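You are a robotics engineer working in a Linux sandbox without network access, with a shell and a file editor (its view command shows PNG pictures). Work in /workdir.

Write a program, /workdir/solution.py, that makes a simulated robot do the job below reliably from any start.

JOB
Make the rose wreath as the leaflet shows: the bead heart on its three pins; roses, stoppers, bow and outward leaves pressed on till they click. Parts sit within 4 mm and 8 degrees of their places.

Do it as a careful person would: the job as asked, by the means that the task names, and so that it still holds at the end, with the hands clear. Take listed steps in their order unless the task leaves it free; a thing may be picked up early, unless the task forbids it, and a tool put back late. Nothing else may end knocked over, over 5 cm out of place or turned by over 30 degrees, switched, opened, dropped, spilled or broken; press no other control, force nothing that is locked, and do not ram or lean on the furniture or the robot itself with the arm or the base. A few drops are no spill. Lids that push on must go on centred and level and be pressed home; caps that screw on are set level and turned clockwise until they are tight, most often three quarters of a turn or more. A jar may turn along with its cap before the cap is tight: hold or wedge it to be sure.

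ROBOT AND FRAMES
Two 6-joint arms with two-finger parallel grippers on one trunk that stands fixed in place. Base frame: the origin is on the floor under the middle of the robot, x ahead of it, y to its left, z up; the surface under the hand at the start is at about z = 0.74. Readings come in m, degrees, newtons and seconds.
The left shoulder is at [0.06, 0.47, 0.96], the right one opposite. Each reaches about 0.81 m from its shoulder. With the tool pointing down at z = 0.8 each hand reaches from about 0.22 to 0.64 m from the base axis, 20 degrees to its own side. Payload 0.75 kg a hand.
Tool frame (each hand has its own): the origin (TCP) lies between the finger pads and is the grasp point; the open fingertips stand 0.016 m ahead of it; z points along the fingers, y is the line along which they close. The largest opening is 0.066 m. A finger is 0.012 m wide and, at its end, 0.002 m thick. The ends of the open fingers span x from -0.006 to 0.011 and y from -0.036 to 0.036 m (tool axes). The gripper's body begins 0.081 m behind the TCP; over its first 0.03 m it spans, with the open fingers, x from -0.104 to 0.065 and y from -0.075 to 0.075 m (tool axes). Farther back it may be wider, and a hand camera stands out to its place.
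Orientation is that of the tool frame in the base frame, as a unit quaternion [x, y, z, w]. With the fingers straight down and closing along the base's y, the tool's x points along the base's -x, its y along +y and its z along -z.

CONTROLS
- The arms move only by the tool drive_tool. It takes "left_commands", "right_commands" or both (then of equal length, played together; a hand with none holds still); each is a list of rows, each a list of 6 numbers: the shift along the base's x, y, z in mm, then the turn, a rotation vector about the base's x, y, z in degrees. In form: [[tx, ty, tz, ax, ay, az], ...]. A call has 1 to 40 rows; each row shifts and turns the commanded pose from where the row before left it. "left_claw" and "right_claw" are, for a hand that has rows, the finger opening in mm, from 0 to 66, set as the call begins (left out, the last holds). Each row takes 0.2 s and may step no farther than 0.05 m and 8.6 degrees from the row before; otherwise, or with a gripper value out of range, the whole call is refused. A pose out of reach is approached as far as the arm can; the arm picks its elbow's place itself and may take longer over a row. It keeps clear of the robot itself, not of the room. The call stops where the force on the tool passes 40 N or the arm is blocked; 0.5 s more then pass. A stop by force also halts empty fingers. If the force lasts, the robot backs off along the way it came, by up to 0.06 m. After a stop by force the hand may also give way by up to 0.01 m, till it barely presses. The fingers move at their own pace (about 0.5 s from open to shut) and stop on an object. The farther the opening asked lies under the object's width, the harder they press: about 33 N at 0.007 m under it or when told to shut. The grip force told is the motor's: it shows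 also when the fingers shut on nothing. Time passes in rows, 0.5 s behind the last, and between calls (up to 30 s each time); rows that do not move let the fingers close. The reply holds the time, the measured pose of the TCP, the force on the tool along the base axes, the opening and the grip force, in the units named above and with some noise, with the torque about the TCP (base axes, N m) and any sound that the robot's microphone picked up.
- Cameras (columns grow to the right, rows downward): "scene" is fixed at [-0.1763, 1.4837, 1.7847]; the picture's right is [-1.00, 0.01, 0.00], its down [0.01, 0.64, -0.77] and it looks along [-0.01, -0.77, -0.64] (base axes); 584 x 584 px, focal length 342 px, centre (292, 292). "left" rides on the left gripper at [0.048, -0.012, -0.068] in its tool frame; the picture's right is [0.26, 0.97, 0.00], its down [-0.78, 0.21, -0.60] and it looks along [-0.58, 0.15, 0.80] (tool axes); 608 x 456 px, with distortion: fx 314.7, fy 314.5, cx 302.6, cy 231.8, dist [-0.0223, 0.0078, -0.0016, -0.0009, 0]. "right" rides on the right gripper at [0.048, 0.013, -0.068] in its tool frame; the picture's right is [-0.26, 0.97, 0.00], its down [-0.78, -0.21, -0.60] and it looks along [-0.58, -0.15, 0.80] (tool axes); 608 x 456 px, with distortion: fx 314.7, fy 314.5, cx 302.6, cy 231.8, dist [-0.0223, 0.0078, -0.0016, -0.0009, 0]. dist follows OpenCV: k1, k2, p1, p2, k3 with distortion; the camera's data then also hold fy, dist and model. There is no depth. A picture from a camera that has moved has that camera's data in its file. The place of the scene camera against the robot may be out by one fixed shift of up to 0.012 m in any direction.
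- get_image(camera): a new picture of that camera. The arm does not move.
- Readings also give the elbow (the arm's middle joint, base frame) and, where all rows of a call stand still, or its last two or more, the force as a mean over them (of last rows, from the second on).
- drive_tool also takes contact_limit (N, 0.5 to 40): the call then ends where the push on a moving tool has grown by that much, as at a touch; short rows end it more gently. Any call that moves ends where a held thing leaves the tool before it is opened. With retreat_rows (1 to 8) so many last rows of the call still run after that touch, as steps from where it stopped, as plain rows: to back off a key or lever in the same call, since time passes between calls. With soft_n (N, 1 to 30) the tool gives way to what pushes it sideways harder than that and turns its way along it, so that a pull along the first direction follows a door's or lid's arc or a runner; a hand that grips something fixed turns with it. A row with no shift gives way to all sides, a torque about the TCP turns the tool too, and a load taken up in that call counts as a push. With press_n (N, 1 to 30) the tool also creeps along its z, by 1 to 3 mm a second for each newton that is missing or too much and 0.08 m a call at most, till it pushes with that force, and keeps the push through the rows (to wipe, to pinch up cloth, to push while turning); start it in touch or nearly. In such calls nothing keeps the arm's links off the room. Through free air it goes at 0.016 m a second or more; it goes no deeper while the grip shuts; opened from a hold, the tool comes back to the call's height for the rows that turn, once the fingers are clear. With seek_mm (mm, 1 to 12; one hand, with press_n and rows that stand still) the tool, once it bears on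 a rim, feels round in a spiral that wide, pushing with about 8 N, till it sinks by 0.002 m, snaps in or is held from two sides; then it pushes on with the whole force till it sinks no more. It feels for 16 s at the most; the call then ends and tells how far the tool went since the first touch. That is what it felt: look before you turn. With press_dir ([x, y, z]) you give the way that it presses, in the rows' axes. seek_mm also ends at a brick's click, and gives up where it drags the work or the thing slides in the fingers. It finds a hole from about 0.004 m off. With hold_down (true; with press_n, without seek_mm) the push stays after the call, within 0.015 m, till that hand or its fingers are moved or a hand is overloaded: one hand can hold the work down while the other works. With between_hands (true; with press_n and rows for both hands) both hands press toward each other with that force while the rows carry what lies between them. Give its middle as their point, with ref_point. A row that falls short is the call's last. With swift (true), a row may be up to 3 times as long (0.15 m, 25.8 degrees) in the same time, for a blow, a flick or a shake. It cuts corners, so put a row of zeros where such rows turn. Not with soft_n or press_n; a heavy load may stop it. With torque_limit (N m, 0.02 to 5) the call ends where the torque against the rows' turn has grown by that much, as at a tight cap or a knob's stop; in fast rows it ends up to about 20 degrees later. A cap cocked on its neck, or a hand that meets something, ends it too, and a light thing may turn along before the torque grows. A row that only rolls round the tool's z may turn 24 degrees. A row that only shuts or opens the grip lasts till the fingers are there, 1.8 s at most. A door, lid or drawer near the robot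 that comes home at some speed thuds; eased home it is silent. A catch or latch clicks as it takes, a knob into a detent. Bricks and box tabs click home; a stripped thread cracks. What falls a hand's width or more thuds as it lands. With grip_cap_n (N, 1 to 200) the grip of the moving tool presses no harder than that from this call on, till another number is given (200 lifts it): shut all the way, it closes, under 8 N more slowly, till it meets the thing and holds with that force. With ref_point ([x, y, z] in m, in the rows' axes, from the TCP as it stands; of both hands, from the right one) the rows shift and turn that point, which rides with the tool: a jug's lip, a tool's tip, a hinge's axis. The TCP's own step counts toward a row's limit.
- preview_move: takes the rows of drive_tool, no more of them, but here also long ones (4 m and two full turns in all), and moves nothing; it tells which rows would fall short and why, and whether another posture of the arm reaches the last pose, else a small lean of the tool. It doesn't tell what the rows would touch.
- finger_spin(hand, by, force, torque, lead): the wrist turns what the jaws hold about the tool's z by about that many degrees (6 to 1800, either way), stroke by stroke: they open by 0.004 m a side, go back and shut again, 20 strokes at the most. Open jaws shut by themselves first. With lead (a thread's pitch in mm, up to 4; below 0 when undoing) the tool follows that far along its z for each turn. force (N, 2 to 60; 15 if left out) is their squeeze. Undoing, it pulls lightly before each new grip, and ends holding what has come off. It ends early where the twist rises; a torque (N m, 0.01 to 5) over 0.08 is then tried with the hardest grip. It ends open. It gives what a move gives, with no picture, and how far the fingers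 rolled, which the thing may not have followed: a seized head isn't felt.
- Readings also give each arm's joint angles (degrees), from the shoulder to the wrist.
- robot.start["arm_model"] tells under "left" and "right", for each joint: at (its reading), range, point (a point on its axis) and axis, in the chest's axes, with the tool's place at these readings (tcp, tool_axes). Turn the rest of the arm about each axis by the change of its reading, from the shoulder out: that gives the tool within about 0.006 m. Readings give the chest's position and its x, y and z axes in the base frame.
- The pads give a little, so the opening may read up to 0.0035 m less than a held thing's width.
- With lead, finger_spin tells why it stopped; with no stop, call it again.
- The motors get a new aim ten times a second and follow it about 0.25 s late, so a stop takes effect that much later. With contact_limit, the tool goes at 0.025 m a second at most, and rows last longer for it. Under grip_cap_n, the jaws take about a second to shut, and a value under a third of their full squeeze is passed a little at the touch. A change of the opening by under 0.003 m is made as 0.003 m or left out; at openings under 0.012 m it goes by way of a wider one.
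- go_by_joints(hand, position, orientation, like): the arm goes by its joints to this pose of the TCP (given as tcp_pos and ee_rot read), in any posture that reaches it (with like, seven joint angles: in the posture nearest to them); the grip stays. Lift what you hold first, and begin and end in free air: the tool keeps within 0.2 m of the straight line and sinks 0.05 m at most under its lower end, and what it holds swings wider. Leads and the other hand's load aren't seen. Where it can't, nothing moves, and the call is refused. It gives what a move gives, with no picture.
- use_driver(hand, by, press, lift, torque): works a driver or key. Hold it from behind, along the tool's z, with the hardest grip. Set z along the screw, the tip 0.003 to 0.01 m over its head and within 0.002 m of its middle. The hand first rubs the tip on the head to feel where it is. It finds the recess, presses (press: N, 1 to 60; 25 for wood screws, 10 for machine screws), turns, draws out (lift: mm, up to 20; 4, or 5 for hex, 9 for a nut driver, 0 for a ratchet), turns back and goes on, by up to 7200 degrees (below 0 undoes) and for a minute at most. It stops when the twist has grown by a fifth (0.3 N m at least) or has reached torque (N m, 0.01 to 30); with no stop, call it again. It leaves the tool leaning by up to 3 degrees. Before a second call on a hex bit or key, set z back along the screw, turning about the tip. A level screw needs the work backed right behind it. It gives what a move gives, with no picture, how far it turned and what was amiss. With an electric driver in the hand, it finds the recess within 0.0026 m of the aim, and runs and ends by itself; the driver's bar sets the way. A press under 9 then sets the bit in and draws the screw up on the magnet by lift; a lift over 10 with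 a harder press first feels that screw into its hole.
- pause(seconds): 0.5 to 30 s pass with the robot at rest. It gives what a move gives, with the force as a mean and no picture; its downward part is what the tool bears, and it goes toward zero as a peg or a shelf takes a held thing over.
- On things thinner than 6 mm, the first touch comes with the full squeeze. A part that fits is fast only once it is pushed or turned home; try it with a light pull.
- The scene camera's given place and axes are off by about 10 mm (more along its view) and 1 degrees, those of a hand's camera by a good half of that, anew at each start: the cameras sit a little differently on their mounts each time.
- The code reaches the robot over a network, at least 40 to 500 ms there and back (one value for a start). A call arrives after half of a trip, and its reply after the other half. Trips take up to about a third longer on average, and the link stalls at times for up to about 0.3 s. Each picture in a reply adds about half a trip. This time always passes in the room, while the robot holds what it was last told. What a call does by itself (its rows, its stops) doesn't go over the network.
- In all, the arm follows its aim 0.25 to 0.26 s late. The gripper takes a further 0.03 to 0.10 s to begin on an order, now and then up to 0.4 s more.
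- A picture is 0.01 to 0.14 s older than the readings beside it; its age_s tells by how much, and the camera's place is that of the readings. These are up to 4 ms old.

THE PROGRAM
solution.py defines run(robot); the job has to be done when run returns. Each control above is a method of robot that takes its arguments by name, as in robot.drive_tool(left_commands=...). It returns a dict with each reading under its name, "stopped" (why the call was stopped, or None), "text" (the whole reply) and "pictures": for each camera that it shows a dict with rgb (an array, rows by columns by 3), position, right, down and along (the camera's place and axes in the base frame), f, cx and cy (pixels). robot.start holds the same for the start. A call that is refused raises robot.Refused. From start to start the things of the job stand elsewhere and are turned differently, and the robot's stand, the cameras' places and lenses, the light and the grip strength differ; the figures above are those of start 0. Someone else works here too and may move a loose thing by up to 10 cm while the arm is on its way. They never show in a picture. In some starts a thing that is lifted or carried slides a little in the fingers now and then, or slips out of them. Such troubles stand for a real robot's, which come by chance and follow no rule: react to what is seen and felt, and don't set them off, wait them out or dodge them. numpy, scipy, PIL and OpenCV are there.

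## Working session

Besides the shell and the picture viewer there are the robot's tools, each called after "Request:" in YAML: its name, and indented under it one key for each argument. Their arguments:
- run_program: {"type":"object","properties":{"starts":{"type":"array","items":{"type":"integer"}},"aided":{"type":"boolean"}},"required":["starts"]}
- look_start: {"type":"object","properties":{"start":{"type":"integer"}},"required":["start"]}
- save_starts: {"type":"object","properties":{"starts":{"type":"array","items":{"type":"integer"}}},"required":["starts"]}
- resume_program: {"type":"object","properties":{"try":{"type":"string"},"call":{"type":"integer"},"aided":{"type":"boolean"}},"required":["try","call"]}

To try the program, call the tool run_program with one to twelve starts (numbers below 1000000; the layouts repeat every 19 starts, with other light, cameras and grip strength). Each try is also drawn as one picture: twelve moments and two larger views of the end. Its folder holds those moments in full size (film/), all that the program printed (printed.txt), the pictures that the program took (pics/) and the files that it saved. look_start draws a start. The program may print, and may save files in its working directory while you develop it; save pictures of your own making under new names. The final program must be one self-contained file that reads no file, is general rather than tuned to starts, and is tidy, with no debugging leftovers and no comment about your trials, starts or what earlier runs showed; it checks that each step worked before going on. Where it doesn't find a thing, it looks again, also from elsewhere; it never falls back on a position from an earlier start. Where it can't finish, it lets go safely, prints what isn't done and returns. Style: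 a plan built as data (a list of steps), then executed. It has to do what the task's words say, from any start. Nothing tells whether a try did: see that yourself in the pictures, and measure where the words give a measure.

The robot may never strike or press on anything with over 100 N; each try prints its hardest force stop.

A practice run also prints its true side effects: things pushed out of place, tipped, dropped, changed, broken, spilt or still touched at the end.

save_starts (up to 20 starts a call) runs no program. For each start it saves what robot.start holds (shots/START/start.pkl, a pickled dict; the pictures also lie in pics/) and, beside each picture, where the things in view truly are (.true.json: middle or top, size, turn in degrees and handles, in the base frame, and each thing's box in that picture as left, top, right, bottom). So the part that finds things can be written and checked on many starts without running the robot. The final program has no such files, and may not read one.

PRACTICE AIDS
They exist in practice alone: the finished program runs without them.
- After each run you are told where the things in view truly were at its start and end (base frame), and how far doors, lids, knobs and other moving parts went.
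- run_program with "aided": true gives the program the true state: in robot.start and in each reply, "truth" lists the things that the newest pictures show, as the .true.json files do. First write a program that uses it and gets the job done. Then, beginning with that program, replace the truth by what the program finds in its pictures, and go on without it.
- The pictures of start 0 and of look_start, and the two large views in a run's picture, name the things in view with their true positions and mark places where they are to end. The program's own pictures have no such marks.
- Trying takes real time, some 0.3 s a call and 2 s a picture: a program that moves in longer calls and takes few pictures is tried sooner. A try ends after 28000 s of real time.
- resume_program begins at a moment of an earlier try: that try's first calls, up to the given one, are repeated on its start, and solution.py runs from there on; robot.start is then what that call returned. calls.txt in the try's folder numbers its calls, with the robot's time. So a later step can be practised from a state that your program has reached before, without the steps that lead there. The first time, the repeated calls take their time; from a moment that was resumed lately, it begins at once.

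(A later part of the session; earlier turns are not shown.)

```bash
cd /workdir && ls -la . src dev tools runs && cat src/a_base.py src/b_arm.py
```

```text
.:
total 60
drwxr-xr-x 10 agent agent  4096 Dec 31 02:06 .
drwxr-xr-x 22 root  root   4096 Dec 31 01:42 ..
drwxr-xr-x  3 agent agent  4096 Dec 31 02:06 dev
drwxr-xr-x  2 agent agent  4096 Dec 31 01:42 pics
drwxr-xr-x 13 agent agent  4096 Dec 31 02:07 runs
drwxr-xr-x 21 agent agent  4096 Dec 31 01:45 shots
-rw-r--r--  1 agent agent 20053 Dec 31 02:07 solution.py
drwxr-xr-x  2 agent agent  4096 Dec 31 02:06 src
drwxr-xr-x  3 agent agent  4096 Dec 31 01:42 start0
drwxr-xr-x  2 agent agent  4096 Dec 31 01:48 tools
drwxr-xr-x  2 agent agent  4096 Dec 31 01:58 view

dev:
total 142132
drwxr-xr-x  3 agent agent      4096 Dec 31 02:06 .
drwxr-xr-x 10 agent agent      4096 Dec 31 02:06 ..
drwxr-xr-x  2 agent agent      4096 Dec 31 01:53 __pycache__
-rw-r--r--  1 agent agent      1440 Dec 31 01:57 an1.py
-rw-r--r--  1 agent agent      2016 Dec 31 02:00 an2.py
-rw-r--r--  1 agent agent      1139 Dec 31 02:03 an3.py
-rw-r--r--  1 agent agent      1560 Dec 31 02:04 an4.py
-rw-r--r--  1 agent agent    678159 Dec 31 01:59 ba1.pkl
-rw-r--r--  1 agent agent      2995 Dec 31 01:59 ba1.py
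-rw-r--r--  1 agent agent      1834 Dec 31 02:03 ba2.pkl
-rw-r--r--  1 agent agent      2463 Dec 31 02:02 ba2.py
-rw-r--r--  1 agent agent       256 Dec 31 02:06 build.py
-rw-r--r--  1 agent agent     15169 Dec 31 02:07 core.py
-rw-r--r--  1 agent agent      3784 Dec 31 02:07 e3.py
-rw-r--r--  1 agent agent      4405 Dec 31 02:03 kin.py
-rw-r--r--  1 agent agent      1100 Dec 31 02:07 rec.py
-rw-r--r--  1 agent agent 144783027 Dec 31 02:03 views.pkl

runs:
total 52
drwxr-xr-x 13 agent agent 4096 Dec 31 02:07 .
drwxr-xr-x 10 agent agent 4096 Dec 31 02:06 ..
drwxr-xr-x  3 agent agent 4096 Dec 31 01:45 002_start1
drwxr-xr-x  4 agent agent 4096 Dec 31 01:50 003_start0
drwxr-xr-x  4 agent agent 4096 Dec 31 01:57 004_start3
drwxr-xr-x  4 agent agent 4096 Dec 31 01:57 004_start7
drwxr-xr-x  4 agent agent 4096 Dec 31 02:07 005_start10
drwxr-xr-x  4 agent agent 4096 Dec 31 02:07 005_start15
drwxr-xr-x  4 agent agent 4096 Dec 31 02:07 005_start2
drwxr-xr-x  4 agent agent 4096 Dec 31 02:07 005_start5
drwxr-xr-x  4 agent agent 4096 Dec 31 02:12 006_start15
drwxr-xr-x  4 agent agent 4096 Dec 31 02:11 006_start2
drwxr-xr-x  4 agent agent 4096 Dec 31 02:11 006_start5

src:
total 32
drwxr-xr-x  2 agent agent 4096 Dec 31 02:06 .
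drwxr-xr-x 10 agent agent 4096 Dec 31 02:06 ..
-rw-r--r--  1 agent agent 1824 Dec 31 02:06 a_base.py
-rw-r--r--  1 agent agent 5310 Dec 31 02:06 b_arm.py
-rw-r--r--  1 agent agent 2574 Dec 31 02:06 c_view.py
-rw-r--r--  1 agent agent 5461 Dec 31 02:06 d_calib.py

tools:
total 12
drwxr-xr-x  2 agent agent 4096 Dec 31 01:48 .
drwxr-xr-x 10 agent agent 4096 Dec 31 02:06 ..
-rw-r--r--  1 agent agent  827 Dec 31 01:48 sheet.py
import itertools
from collections import namedtuple

import cv2
import numpy as np
from scipy.optimize import least_squares
from scipy.spatial.transform import Rotation

TABLE = 0.74
HANDS = ("left", "right")
inv = np.linalg.inv
norm = np.linalg.norm
rad = np.radians


class Trouble(Exception):
    """A step did not go as planned."""


# ---------------------------------------------------------------- poses

def rot_y(a):
    c, s = np.cos(a), np.sin(a)
    return np.array([[c, 0, s], [0, 1, 0], [-s, 0, c]])


def rot_z(a):
    c, s = np.cos(a), np.sin(a)
    return np.array([[c, -s, 0], [s, c, 0], [0, 0, 1]])


def frame(rot=None, pos=(0, 0, 0)):
    m = np.eye(4)
    m[:3, 3] = pos
    if rot is not None:
        m[:3, :3] = rot
    return m


def twist(v):
    """The pose with shift v[:3] and rotation vector v[3:]."""
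    return frame(cv2.Rodrigues(np.array(v[3:6], float))[0], v[:3])


def turn_between(a, b):
    """Rotation vector, in base axes, that turns pose a into pose b."""
    return Rotation.from_matrix(b[:3, :3] @ a[:3, :3].T).as_rotvec()


def level(x, y, z, yaw):
    return frame(rot_z(yaw), (x, y, z))


def shifted(m, d):
    return frame(m[:3, :3], m[:3, 3] + d)


def raised(m, dz):
    return shifted(m, (0, 0, dz))


def apply(m, points):
    return np.asarray(points) @ m[:3, :3].T + m[:3, 3]


def wrap(a):
    return (a + np.pi) % (2 * np.pi) - np.pi


def yaw_of(m):
    return np.arctan2(m[1, 0] - m[0, 1], m[0, 0] + m[1, 1])


def tool_pose(pos, heading, lean):
    """Fingers down, the camera looking along heading, the fingertips swung that way by lean."""
    return frame(rot_z(heading) @ rot_y(-lean) @ np.diag([-1.0, 1, -1]), pos)


def circle(radius, z=0.0, n=24):
    a = np.arange(n) * 2 * np.pi / n
    return np.c_[radius * np.cos(a), radius * np.sin(a), np.full(n, z)]


# ---------------------------------------------------------------- arms

class Arm:
    """One arm: its kinematics, their calibration, and motion that allows for joint friction.

    Joint vectors q are the motors' readings: pan, shoulder, elbow, roll, pitch, spin.
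    Poses are true ones unless a name says otherwise."""

    UPPER, CRANK, FORE, HAND = np.hypot(0.3, 0.05955), np.arctan2(0.05955, 0.3), 0.3, 0.1997
    LOW, HIGH = rad([-170, -100, 22, -120, 12, -170]), rad([170, 68, 172, 120, 122, 170])
    FRICTION = rad([0.28, 0.76, 0.52, 0.15, 0.1, 0.35])

    def __init__(self, robot, side):
        self.robot, self.side, self.reply = robot, side, robot.start
        model = robot.start["arm_model"][side]
        self.shoulder = np.array(robot.start["chest position"]) + model["point"][1]
        told = frame(Rotation.from_matrix(np.transpose(model["tool_axes"])).as_matrix(), robot.start[side + "_tcp_pos"])
        self.told_mount = inv(told) @ camera_pose(robot.start["pictures"][side])
        self.aim = None
        self.sag = np.zeros(6)
        self.set_errors(np.zeros(18))

    def set_errors(self, errors):
        """Camera mount (6), joint zeros (6) and the place of the arm's foot (6)."""
        self.errors = errors
        self.mount = twist(np.r_[errors[:3], 0, 0, 0]) @ self.told_mount @ twist(np.r_[0, 0, 0, errors[3:6]])
        self.zeros = errors[6:12]
        self.foot = frame(pos=self.shoulder) @ twist(errors[12:]) @ frame(pos=-self.shoulder)

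    def forward(self, q):
        upper = rot_z(q[0]) @ rot_y(q[1])
        fore = upper @ rot_y(q[2])
        tool = fore @ rot_z(q[3]) @ rot_y(q[4]) @ rot_z(q[5])
        reach = upper @ [np.sin(self.CRANK), 0, np.cos(self.CRANK)] * self.UPPER + fore[:, 2] * self.FORE
        return frame(tool, self.shoulder + reach + tool[:, 2] * self.HAND)

    def inverse(self, m):
        """Joint angles for a pose; beyond the arm's reach, those of the stretched arm."""
        w = m[:3, 3] - m[:3, 2] * self.HAND - self.shoulder
        bend = np.arccos(np.clip((w @ w - self.UPPER ** 2 - self.FORE ** 2) / (2 * self.UPPER * self.FORE), -1, 1))
        pan = np.arctan2(w[1], w[0])
        lift = (np.arctan2(np.hypot(w[0], w[1]), w[2]) - self.CRANK
                - np.arctan2(self.FORE * np.sin(bend), self.UPPER + self.FORE * np.cos(bend)))
        r = (rot_z(pan) @ rot_y(lift + bend + self.CRANK)).T @ m[:3, :3]
        return np.array([pan, lift, bend + self.CRANK, np.arctan2(r[1, 2], r[0, 2]),
                         np.arccos(np.clip(r[2, 2], -1, 1)), np.arctan2(r[2, 1], -r[2, 0])])

    def pose_at(self, q):
        return self.foot @ self.forward(q + self.zeros)

    def joints_for(self, m):
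        return self.inverse(inv(self.foot) @ m) - self.zeros

    def margin(self, m):
        """How far the joints stay from their limits at this pose, in radians."""
        q = self.joints_for(m)
        return min((q - self.LOW).min(), (self.HIGH - q).min())

    def jacobian(self, q):
        here = self.forward(q)
        steps = [self.forward(q + d) for d in np.eye(6) * 1e-5]
        return np.array([np.r_[m[:3, 3] - here[:3, 3], turn_between(here, m)] for m in steps]).T / 1e-5

    def bearing(self, pos):
        return np.arctan2(pos[1] - self.shoulder[1], pos[0] - self.shoulder[0])

    def read(self, name):
        return self.reply[f"{self.side}_{name}"]

    @property
    def told_pose(self):
        return frame(Rotation.from_quat(self.read("ee_rot")).as_matrix(), self.read("tcp_pos"))

    @property
    def joints(self):
        return self.inverse(self.told_pose)

    @property
    def pose(self):
        return self.pose_at(self.joints)

    def anchor(self):
        """Make the commanded pose a known one. Only in free air."""
        here = self.told_pose
        self.reply = self.robot.go_by_joints(hand=self.side, position=here[:3, 3].tolist(),
                                             orientation=Rotation.from_matrix(here[:3, :3]).as_quat().tolist())
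        self.aim = here

    def send(self, aims, rest=2, claw=None, **options):
        """Command these poses row by row. Returns why the call was stopped, if it was."""
        rows = []
        for aim in aims:
            rows.append(np.r_[(aim[:3, 3] - self.aim[:3, 3]) * 1000, np.degrees(turn_between(self.aim, aim))].tolist())
            self.aim = aim
        rows += [[0.0] * 6] * rest
        if claw is not None:
            options[self.side + "_claw"] = float(claw * 1000)
        for first in range(0, len(rows), 40):
            self.reply = self.robot.drive_tool(**{self.side + "_commands": rows[first:first + 40]}, **options)
            if self.reply["stopped"]:
                self.aim = self.told_pose
                break
        return self.reply["stopped"]

    def line(self, start, end, step):
        """Commanded poses along a straight line; the wrist turns the way that its joints allow."""
        q0, q1 = self.inverse(start), self.inverse(end)
        n = int(max(1, np.ceil(norm(end[:3, 3] - start[:3, 3]) / step),
                    np.ceil(max(norm(turn_between(start, end)), abs(q1[5] - q0[5] - q1[0] + q0[0])) / rad(6))))
        return [frame(self.forward(q0 + (q1 - q0) * t)[:3, :3], start[:3, 3] + (end[:3, 3] - start[:3, 3]) * t)
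                for t in np.arange(1, n + 1) / n]
```

```bash
cd /workdir && cat src/c_view.py src/d_calib.py dev/rec.py dev/e3.py dev/build.py
```

```text
# ---------------------------------------------------------------- pictures

def camera_pose(picture):
    axes = np.transpose([picture["right"], picture["down"], picture["along"]])
    return frame(Rotation.from_matrix(axes).as_matrix(), picture["position"])


class View:
    """A picture of a hand camera, with the arm's joints as it was taken."""

    def __init__(self, arm, picture):
        self.arm = arm
        self.rgb = picture["rgb"].astype(np.float32)
        self.joints = arm.inverse(camera_pose(picture) @ inv(arm.told_mount))
        self.opening = arm.read("grip_width")
        self.focal = np.array([picture["f"], picture["fy"]])
        self.centre = np.array([picture["cx"], picture["cy"]]) - 0.5
        self.dist = np.array(picture["dist"][:4])
        self.refresh()

    def refresh(self):
        self.tool = self.arm.pose_at(self.joints)
        self.camera = self.tool @ self.arm.mount

    def project(self, points, camera=None):
        camera = self.camera if camera is None else camera
        p = (np.asarray(points) - camera[:3, 3]) @ camera[:3, :3]
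        x, y = (p[..., i] / np.maximum(p[..., 2], 1e-3) for i in (0, 1))
        k1, k2, p1, p2 = self.dist
        r2 = np.minimum(x * x + y * y, 4)
        k = 1 + k1 * r2 + k2 * r2 * r2
        bent = [x * k + 2 * p1 * x * y + p2 * (r2 + 2 * x * x), y * k + p1 * (r2 + 2 * y * y) + 2 * p2 * x * y]
        return np.stack(bent, -1) * self.focal + self.centre

    def rays(self, pixels):
        flat = (np.reshape(pixels, (-1, 1, 2)) - self.centre) / self.focal
        flat = cv2.undistortPoints(flat, np.eye(3), self.dist).reshape(-1, 2)
        return np.c_[flat, np.ones(len(flat))] @ self.camera[:3, :3].T

    def on_plane(self, pixels, z):
        d = self.rays(pixels)
        return self.camera[:3, 3] + d * ((z - self.camera[2, 3]) / np.minimum(d[:, 2], -1e-3))[:, None]

    def inside(self, pixels, border=3):
        size = np.array(self.rgb.shape[1::-1])
        return ((pixels > border) & (pixels < size - 1 - border)).all(-1)


def sample(image, pixels):
    pixels = np.asarray(pixels, np.float32)
    grid = pixels.reshape(len(pixels), -1, 2)
    values = cv2.remap(image, grid[..., 0], grid[..., 1], cv2.INTER_LINEAR, borderMode=cv2.BORDER_REPLICATE)
    return values.reshape(pixels.shape[:-1] + image.shape[2:])


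def disc(size):
    return cv2.getStructuringElement(cv2.MORPH_ELLIPSE, (size, size))


def blur(image, sigma):
    return cv2.GaussianBlur(image, (0, 0), sigma)


def hull(pixels):
    return cv2.convexHull(np.asarray(pixels, np.float32))[:, 0]


# ---------------------------------------------------------------- the form and the calibration on it

def mirrored(*pairs):
    return [(x / 1000, s * y / 1000) for x, y in pairs for s in ((1, -1) if y else (1,))]


# The form's own frame: on the bench, x from the heart's tip toward its notch.
RED_PEGS = mirrored((30, 27))
CREAM_PEGS = mirrored((82, 36), (-61, 0))
PINK_PEGS = mirrored((78, 91), (27, 80), (-19, 28))
LEAF_PEGS = mirrored((140.7, 97.9), (39.3, 150.1))
BOW_PEG = (-0.126, 0.0)
PINS = mirrored((123, 0), (-46, 85))
PAD, RIM = 0.024, 0.023
ROSE_PEG_TOP, RIM_PEG_TOP, PIN_TOP = 0.044, 0.038, 0.041
GREEN_PEGS = ([(*p, PAD, ROSE_PEG_TOP) for p in RED_PEGS + CREAM_PEGS + PINK_PEGS]
              + [(*p, RIM, RIM_PEG_TOP) for p in LEAF_PEGS + [BOW_PEG]])
PEG_MIDDLES = np.array([(x, y, (foot + top) / 2 - 0.0006) for x, y, foot, top in GREEN_PEGS])
PEG_SHAPES = np.array([np.vstack([circle(0.0025, foot, 12), circle(0.0025, top - 0.0035, 12), circle(0.001, top, 12)])
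                       + (x, y, 0) for x, y, foot, top in GREEN_PEGS])
ERROR_SPREAD = np.r_[[0.006] * 3, [0.008] * 3, 0.02, 0.008, 0.008, 0.05, 0.05, 0.05, [0.004] * 3, 0.003, 0.003, 0.001]


def green_spots(view):
    """Small dark green spots on a lighter ground, as rows of column, row and area."""
    smooth = blur(view.rgb, 0.8)
    red = smooth[..., 0]
    ground = cv2.morphologyEx(red, cv2.MORPH_CLOSE, disc(23))
    count, labels, boxes, middles = cv2.connectedComponentsWithStats(((red < 0.62 * ground) & (ground > 45)).astype(np.uint8))
    spots = []
    for i in range(1, count):
        x, y, w, h, area = boxes[i]
        if not 12 < area < 1200 or max(w, h) > 75 or not view.inside(np.array([[x, y], [x + w, y + h]]), 1).all():
            continue
        own = labels[y:y + h, x:x + w] == i
        r, g, b = smooth[y:y + h, x:x + w][own].mean(0)
        if g > 0.85 * r and b < 0.9 * g and area > 0.8 * cv2.contourArea(hull(np.argwhere(own))):
            spots.append((*middles[i], area))
    return np.reshape(spots, (-1, 3))


def guess_form(view):
    """The form's pose by the pattern of its pegs, and how many of them agree."""
    found = view.on_plane(view.spots[:, :2], TABLE + PEG_MIDDLES[0, 2]) @ [1, 1j, 0] if len(view.spots) else []
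    pegs = PEG_MIDDLES @ [1, 1j, 0]
    best, pose = 0, None
    first, second = np.array(list(itertools.permutations(range(11), 2))).T
    for a, b in itertools.combinations(found, 2):
        if not 0.04 < abs(b - a) < 0.13:
            continue
        turns = (b - a) / (pegs[second] - pegs[first])
        for turn, i in zip(turns, first):
            if abs(abs(turn) - 1) < 0.12:
                placed = a + (pegs - pegs[i]) * turn
                score = np.exp(-(abs(placed[:, None] - found).min(1) / 0.007) ** 2).sum()
                if score > best:
                    origin = a - pegs[i] * turn
                    best, pose = score, level(origin.real, origin.imag, TABLE, np.angle(turn))
    return pose, best


def match_pegs(view, form, slack):
    """Which pegs the view shows, and where their middles are in it. Slack is in pixels."""
    if len(view.spots) < 3:
        return np.zeros(0, int), np.zeros((0, 2))
    points, spots = apply(form, PEG_MIDDLES), view.spots[:, :2]
    pixels = view.project(points)
    shifts = (spots[:, None] - pixels).reshape(-1, 2)
    shifts = np.vstack([shifts[norm(shifts, axis=1) < slack], [0, 0]])
    gaps = norm(pixels[None, :, None] + shifts[:, None, None] - spots, axis=3).min(2)
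    pixels = pixels + shifts[np.exp(-(gaps / min(9, slack)) ** 2).sum(1).argmax()]
    camera = view.camera
    for limit in (12, 7, 3):
        gaps = norm(pixels[:, None] - spots, axis=2)
        seen = np.flatnonzero(gaps.min(1) < min(limit, slack))
        own = gaps.argmin(1)[seen]
        if len(seen) < 3:
            return np.zeros(0, int), np.zeros((0, 2))
        fit = least_squares(lambda v: np.r_[(view.project(points[seen], view.camera @ twist(v)) - spots[own]).ravel(),
                                            v / np.repeat([0.01, 0.05], 3)], np.zeros(6), loss="soft_l1")
        camera = view.camera @ twist(fit.x)
        pixels = view.project(points, camera)
    whole, middles = [], []
    for peg, spot in zip(seen, view.spots[own]):
        m = cv2.moments(hull(view.project(apply(form, PEG_SHAPES[peg]), camera)))
        if 0.7 < spot[2] / m["m00"] < 1.45:
            whole.append(peg)
            middles.append(spot[:2] + pixels[peg] - np.array([m["m10"], m["m01"]]) / m["m00"])
    return np.array(whole, int), np.reshape(middles, (-1, 2))


def adjust(arms, views, form):
    """Fit both arms' errors and the form's pose to the pegs seen in the views. Returns that pose and the misfit."""
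    def unpack(x):
        for i, arm in enumerate(arms):
            arm.set_errors(x[3 + 18 * i:21 + 18 * i] * ERROR_SPREAD)
        for view in views:
            view.refresh()
        return form @ level(x[0] * 0.02, x[1] * 0.02, 0, x[2] * 0.1)

    def misfit(x):
        points = apply(unpack(x), PEG_MIDDLES)
        gaps = [(v.project(points[v.pegs]) - v.peg_pixels) / np.where(v.pegs < 11, 0.7, 1.5)[:, None] for v in views]
        return np.r_[np.concatenate(gaps).ravel(), x[:3] * 0.1, x[3:]]

    start = np.concatenate([np.zeros(3)] + [arm.errors / ERROR_SPREAD for arm in arms])
    fit = least_squares(misfit, start, loss="soft_l1", f_scale=1.5, ftol=1e-4)
    return unpack(fit.x), 0.7 * np.median(abs(fit.fun[:-len(start)]))


import pickle, time, io, zlib
np.set_printoptions(precision=4, suppress=True, linewidth=200)
class Recorder:
    def __init__(s, robot):
        s._r = robot; s.start = robot.start; s.Refused = robot.Refused; s.log = [('start', {}, robot.start)]; s.n = 0
    def __getattr__(s, name):
        f = getattr(s._r, name)
        def g(**kw):
            r = f(**kw); s.n += 1
            r2 = dict(r)
            if r.get('pictures'):
                r2['pictures'] = {c: dict(p, rgb=cv2.imencode('.png', p['rgb'])[1]) for c, p in r['pictures'].items()}
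            s.log.append((name, kw, r2)); return r
        return g
    def note(s, tag, **kw): s.log.append(('note', dict(kw, tag=tag), {}))
    def save(s): pickle.dump(s.log, open('log.pkl', 'wb'))

def run(robot):
    import sys, traceback
    robot = Recorder(robot); out = sys.stdout; sys.stdout = open('out.txt', 'w', buffering=1)
    try: go(robot)
    except BaseException:
        traceback.print_exc(file=sys.stdout); print(traceback.format_exc()[-200:], file=out)
    finally:
        sys.stdout.close(); sys.stdout = out; robot.save()

def go(robot):
    arms=[Arm(robot,h) for h in HANDS];L,R=arms
    def mv(a,M,claw=None,rest=2):
        if a.margin(M)<-0.02: print('skip',M[:3,3]);return
        s=a.send(a.line(a.aim,a.forward(a.joints_for(M)),0.04),claw=claw,rest=rest)
        robot.note('aim',side=a.side,aim=a.aim)
        if s: print('stopped',s)
    def look(a):
        v=View(a,robot.get_image(camera=a.side)['pictures'][a.side]);v.spots=green_spots(v);return v
    def err(a): return np.degrees(a.inverse(a.aim)-a.joints).round(2)
    for a in arms:
        print(a.told_pose[:3,3]);a.anchor();print('anchored',err(a),a.reply['text'][:60].replace('\n',' '),a.reply['stopped'])
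    v=View(L,robot.start['pictures']['left']);v.spots=green_spots(v)
    form,sc=guess_form(v);print(form[:2,3],np.degrees(yaw_of(form)),sc)
    mv(R,tool_pose([0.3,-0.35,1.0],rad(20),0))
    for k in range(0):
        R.reply=robot.pause(seconds=0.5);print(R.read('tcp_pos'),err(R),R.read('ft_force'))
    views=[]
    c=apply(form,[0.02,0,0.03])
    for a in arms:
        for turn,lean,dist,side in [(0,0,.26,0),(50,-5,.24,0),(-50,-5,.24,0),(0,-20,.22,0),(25,22,.2,.05),(-25,22,.2,-.05),(0,10,.32,0),(90,0,.28,0),(-90,0,.28,0),(0,35,.2,0),(20,5,.18,-.05),(-20,10,.18,.05)]:
            for back in np.arange(0,0.2,0.01):
                M=tool_pose([0,0,0],a.bearing(c)+rad(turn),rad(lean));C=M@a.mount
                d=C[:3,2]*np.cos(0.22)-C[:3,1]*np.sin(0.22)
                b=a.bearing(c)
                M[:3,3]=c+M[:3,1]*side-d*dist-C[:3,3]-back*np.array([np.cos(b),np.sin(b),0])
                M[2,3]=max(M[2,3],0.84)
                if a.margin(M)>0.1: break
            else: continue
            mv(a,M,rest=3);v=look(a);v.pegs,v.peg_pixels=match_pegs(v,form,70);print(a.side,M[:3,3],round(back,2),len(v.spots),len(v.pegs))
            if len(v.pegs)>=6: views.append(v)
            if len(views) and (turn,lean) in [(0,0),(-50,-5),(-20,10)]:
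                t=time.time();form,e=adjust(arms,views,form);print('adj',e,form[:2,3],np.degrees(yaw_of(form)),time.time()-t)
        print(a.errors[:3]*1e3,np.degrees(a.errors[3:12]),a.errors[12:15]*1e3,np.degrees(a.errors[15:]))
        p=apply(form,[-0.02,0.05 if a is L else -0.08,0.12]);mv(a,tool_pose(p,a.bearing(p),rad(10)))
        for w in [0.05,0.035,0.02,0.0,0.066]:
            for dx in [0,0.03,-0.03]:
                mv(a,tool_pose(p+[dx,abs(dx)*(1 if a is L else -1),0],a.bearing(p)+dx*10,rad(10)),claw=w,rest=4);robot.note('finger',w=w);look(a)
        if a is L: mv(L,tool_pose([0.3,0.35,1.0],rad(-20),0))
    robot.note('calib',errors=[a.errors for a in arms],form=form)
    # the gripper from the side
    mv(R,tool_pose([0.30,-0.06,1.0],rad(90),rad(50)))
    for hd in [0,-45,-90,-135,-180]:
        mv(L,tool_pose([0.32,0.10,0.93],rad(hd),0),rest=3);robot.note('other',pose=L.pose);look(R)
    mv(L,tool_pose([0.3,0.35,1.0],rad(-20),0))
    mv(R,tool_pose([0.3,-0.25,1.0],rad(20),0))
    # survey
    for a,ys in [(R,[-0.35,-0.12]),(L,[0.25,0.45])]:
        for y in ys:
            for x,lean in [(0.22,0),(0.34,0),(0.46,10)]:
                mv(a,tool_pose([x,y,1.03],rad(15 if a is R else -15),rad(lean)),rest=3);robot.note('survey');look(a)
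    # friction data: staircase
    rng=np.random.default_rng(0)
    for a,p in [(L,[0.4,0.15,0.86]),(L,[0.3,0.35,0.86]),(R,[0.42,-0.0,0.87]),(R,[0.3,-0.3,0.87])]:
        if a is R and p[1]==0: mv(L,tool_pose([0.3,0.35,1.0],rad(-20),0))
        M=tool_pose(p,a.bearing(p),rad(15));mv(a,M);q=a.joints_for(M)
        for k in range(16):
            q2=q+rng.choice([-1,1],6)*rad(rng.uniform(0.3,1.6,6))
            a.send([a.forward(q2)],rest=int(rng.choice([1,2,4])));robot.note('aim',side=a.side,aim=a.aim)
            if k%4==0: a.reply=robot.pause(seconds=0.5);robot.note('aim',side=a.side,aim=a.aim)
import sys,glob
parts=sorted(glob.glob('/workdir/src/[a-y]_*.py'))
src=''.join(open(p).read() for p in parts)
open('/workdir/dev/core.py','w').write(src)
extra=''.join(open(p).read() for p in sys.argv[1:])
open('/workdir/solution.py','w').write(src+extra)
```

```bash
cd /workdir && cat runs/006_start2/out.txt; cat runs/006_start5/out.txt | tail -40; cat tools/sheet.py; ls view; cat shots/0/pics/000_left.true.json | head -50
```

```text
[0.3276 0.1341 1.0514]
anchored [-0.04 -0.37 -0.13  0.05  0.01  0.08] clock: 0.9 left_tcp_pos: [0.3278, 0.134, 1.048] left_ee_rot: None
[ 0.306  -0.1784  1.0768]
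anchored [ 0.01 -0.16 -0.21 -0.1   0.14  0.  ] clock: 1.8 left_tcp_pos: [0.3275, 0.1339, 1.0471] left_ee_ro None
[0.3535 0.076 ] 2.1512264632002815 9.727958194454501
left [0.329  0.1108 0.9389] 0.0 15 14
adj 0.0784232654284267 [0.3381 0.0725] 2.393785645411468 0.06170940399169922
left [0.3403 0.0663 0.9261] 0.0 14 11
left [0.3689 0.1113 0.9261] 0.0 13 12
adj 0.07831907525407189 [0.3413 0.0648] 0.1264252538270794 0.1030426025390625
left [0.3711 0.0695 0.9128] 0.0 13 13
left [0.3236 0.1524 0.8648] 0.0 14 10
left [0.3021 0.1402 0.8648] 0.0 13 10
left [0.2849 0.1621 0.9792] 0.0 18 15
left [0.3277 0.0247 0.9606] 0.0 20 14
left [0.4192 0.1288 0.9606] 0.0 12 12
left [0.3137 0.0517 0.866 ] 0.0 11 10
left [0.4038 0.1356 0.8623] 0.0 13 12
adj 0.15816058986422377 [0.3398 0.0648] -0.10929823366889746 0.2243938446044922
[-6.6495 -0.9427  3.3749] [ 0.2615 -0.4086 -0.1848  0.0011  0.1363  0.0138 -1.9624  0.4571  2.4382] [ 0.0006 -0.0001  0.7952] [ 0.1735 -0.1331 -0.    ]
right [0.3281 0.0278 0.9399] 0.01 20 15
adj 0.14767197038963406 [0.3481 0.0721] 0.9626101284156228 0.35214734077453613
right [0.3515 0.0101 0.9223] 0.04 17 11
right [0.3125 0.0323 0.9223] 0.06 13 10
adj 0.13483013911557104 [0.3488 0.0711] 1.0741858205943655 0.19699764251708984
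right [ 0.3064 -0.0168  0.9008] 0.13 14 10
right [0.309  0.0201 0.8635] 0.0 15 10
right [0.3462 0.008  0.8635] 0.0 14 9
right [ 0.3011 -0.0043  0.9742] 0.0 23 14
right [ 0.3861 -0.0089  0.953 ] 0.05 19 12
right [0.2912 0.041  0.953 ] 0.09 19 12
right [0.3248 0.0109 0.8472] 0.0 20 11
right [0.4017 0.03   0.86  ] 0.02 16 13
right [0.3084 0.0924 0.8577] 0.01 20 12
adj 0.1626404317920977 [0.3486 0.0715] 1.0435755783102296 0.4988725185394287
[ 9.4725 -0.4143 -7.3996] [-0.0602 -0.0564 -0.0971  0.0038  0.4904  0.0902  1.3771 -2.6906 -2.4297] [-0.7205 -0.9686  2.5521] [ 0.0606 -0.2848  0.    ]
[0.3432 0.084  1.0238]
anchored [-0.02 -0.5  -0.2   0.12 -0.1  -0.01] clock: 0.8 left_tcp_pos: [0.3427, 0.0842, 1.0186] left_ee_ro None
[ 0.4471 -0.298   0.9892]
anchored [-0.02 -0.27 -0.16  0.01  0.17 -0.02] clock: 1.6 left_tcp_pos: [0.3429, 0.084, 1.0184] left_ee_rot None
[0.397  0.0759] -3.2848491024951625 12.25366605615022
left [0.3691 0.1067 0.9383] 0.0 17 14
adj 0.08011024264978062 [0.3746 0.0612] -2.9742618683303785 0.06155276298522949
left [0.3825 0.0619 0.9191] 0.0 15 11
left [0.4103 0.111  0.9191] 0.0 16 13
adj 0.07716749558342144 [0.373  0.0608] -1.9416135145605151 0.0808415412902832
left [0.3943 0.0877 0.9008] 0.03 14 11
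left [0.3701 0.1423 0.8567] 0.0 14 8
left [0.343  0.1247 0.8567] 0.0 16 10
left [0.3256 0.1485 0.9687] 0.0 20 14
left [0.3793 0.0214 0.9494] 0.0 23 15
left [0.4547 0.1281 0.9494] 0.0 18 13
left [0.3638 0.0418 0.8558] 0.0 11 10
left [0.445  0.1281 0.8527] 0.0 15 8
adj 0.11744543243371339 [0.3728 0.0606] -1.278352042570361 0.21215081214904785
[ 1.3664 -2.4135 -6.7496] [-0.3964 -0.0649 -0.0837 -0.0027 -0.2973 -0.0794 -3.7777  0.8279 -1.577 ] [ 0.      0.0001 -1.0329] [-0.0843  0.2154 -0.    ]
right [0.3593 0.0116 0.94  ] 0.03 21 15
adj 0.11473325486466023 [0.3787 0.067 ] -0.460528659420752 0.316103458404541
right [ 0.3797 -0.0076  0.9265] 0.06 17 11
right [0.3423 0.0177 0.9265] 0.08 11 10
adj 0.11337995797038047 [0.3805 0.0682] -0.20286791436819812 0.2283310890197754
right [ 0.3287 -0.0421  0.912 ] 0.16 9 9
right [0.3496 0.0132 0.8707] 0.0 14 10
right [0.3792 0.0017 0.8707] 0.0 13 8
right [ 0.3382 -0.0093  0.9831] 0.0 26 14
right [ 0.4139 -0.0378  0.963 ] 0.08 18 12
right [0.316  0.0284 0.963 ] 0.11 15 12
right [0.3603 0.0026 0.8522] 0.0 16 11
right [0.4315 0.0033 0.8694] 0.04 13 12
right [0.3428 0.0805 0.8665] 0.02 15 12
adj 0.13300966188258911 [0.3804 0.0683] -0.24116951806178566 0.3471951484680176
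[ 2.3806 -2.178   6.7672] [ 0.2262  0.3539  0.237  -0.6373 -0.1368 -0.2659  1.2196  1.6725 -0.8667] [-0.2023 -2.0002  1.1459] [ 0.189   0.4322 -0.0015]
import sys, numpy as np
from PIL import Image, ImageDraw
def sheet(paths, out, cols=3, scale=1.0, crop=None, labels=None):
    ims=[]
    for i,p in enumerate(paths):
        im=Image.open(p).convert('RGB') if isinstance(p,str) else Image.fromarray(p)
        if crop: im=im.crop(crop)
        im=im.resize((int(im.width*scale),int(im.height*scale)),Image.LANCZOS)
        ImageDraw.Draw(im).text((3,3),labels[i] if labels else (p[-40:] if isinstance(p,str) else str(i)),fill=(255,255,0))
        ims.append(im)
    w=max(i.width for i in ims);h=max(i.height for i in ims)
    rows=(len(ims)+cols-1)//cols
    S=Image.new('RGB',(w*cols,h*rows))
    for i,im in enumerate(ims): S.paste(im,((i%cols)*w,(i//cols)*h))
    S.save(out)
if __name__=='__main__':
    sheet(sys.argv[4:],sys.argv[1],int(sys.argv[2]),float(sys.argv[3]))
a.png
{"time_s": 0.0, "things": [{"name": "pegged heart form", "centre": [0.392, 0.17, 0.762], "size": [0.339, 0.302, 0.044], "yaw": -90.0, "tilt": 0, "foot_top_z": [0.74, 0.784], "box": [161, -3, 448, 278]}, {"name": "leaf sprig", "centre": [0.28, 0.443, 0.75], "size": [0.047, 0.055, 0.019], "yaw": -76.0, "tilt": 0, "foot_top_z": [0.74, 0.759], "box": [573, 93, 614, 148]}, {"name": "leaf sprig", "centre": [0.264, 0.244, 0.75], "size": [0.047, 0.055, 0.019], "yaw": -80.0, "tilt": 0, "foot_top_z": [0.74, 0.759], "box": [410, 9, 468, 80]}, {"name": "leaf sprig", "centre": [0.57, 0.576, 0.75], "size": [0.047, 0.055, 0.019], "yaw": -151.0, "tilt": 0, "foot_top_z": [0.74, 0.759], "box": [542, 313, 555, 322]}, {"name": "leaf sprig", "centre": [0.594, 0.311, 0.75], "size": [0.047, 0.055, 0.019], "yaw": 27.0, "tilt": 0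, "foot_top_z": [0.74, 0.759], "box": [354, 289, 391, 312]}, {"name": "eyelet bead heart", "centre": [0.373, 0.52, 0.747], "size": [0.276, 0.246, 0.015], "yaw": -88.0, "tilt": 0, "foot_top_z": [0.74, 0.755], "box": [470, 145, 614, 294]}, {"name": "cream silk rose", "centre": [0.378, -0.063, 0.76], "size": [0.045, 0.045, 0.04], "yaw": -17.0, "tilt": 0, "foot_top_z": [0.74, 0.78], "box": [58, 54, 122, 114]}, {"name": "cream silk rose", "centre": [0.261, -0.055, 0.76], "size": [0.045, 0.045, 0.04], "yaw": -43.0, "tilt": 0, "foot_top_z": [0.74, 0.78]}, {"name": "cream silk rose", "centre": [0.555, -0.237, 0.76], "size": [0.045, 0.045, 0.04], "yaw": -19.0, "tilt": 0, "foot_top_z": [0.74, 0.78]}, {"name": "pink silk rose", "centre": [0.261, -0.135, 0.76], "size": [0.045, 0.045, 0.04], "yaw": 51.0, "tilt": 0, "foot_top_z": [0.74, 0.78]}, {"name": "pink silk rose", "centre": [0.445, -0.245, 0.76], "size": [0.045, 0.045, 0.04], "yaw": 2.0, "tilt": 0, "foot_top_z": [0.74, 0.78]}, {"name": "red silk rose", "centre": [0.238, -0.227, 0.76], "size": [0.045, 0.045, 0.04], "yaw": 146.0, "tilt": 0, "foot_top_z": [0.74, 0.78]}, {"name": "red silk rose", "centre": [0.378, -0.136, 0.76], "size": [0.045, 0.045, 0.04], "yaw": 170.0, "tilt": 0, "foot_top_z": [0.74, 0.78], "box": [-11, 29, 36, 93]}, {"name": "pink silk rose", "centre": [0.606, -0.157, 0.76], "size": [0.045, 0.045, 0.04], "yaw": -16.0, "tilt": 0, "foot_top_z": [0.74, 0.78]}, {"name": "pink silk rose", "centre": [0.576, -0.078, 0.76], "size": [0.045, 0.045, 0.04], "yaw": -92.0, "tilt": 0, "foot_top_z": [0.74, 0.78]}, {"name": "pink silk rose", "centre": [0.347, -0.216, 0.76], "size": [0.045, 0.045, 0.04], "yaw": -53.0, "tilt": 0, "foot_top_z": [0.74, 0.78]}]}
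```

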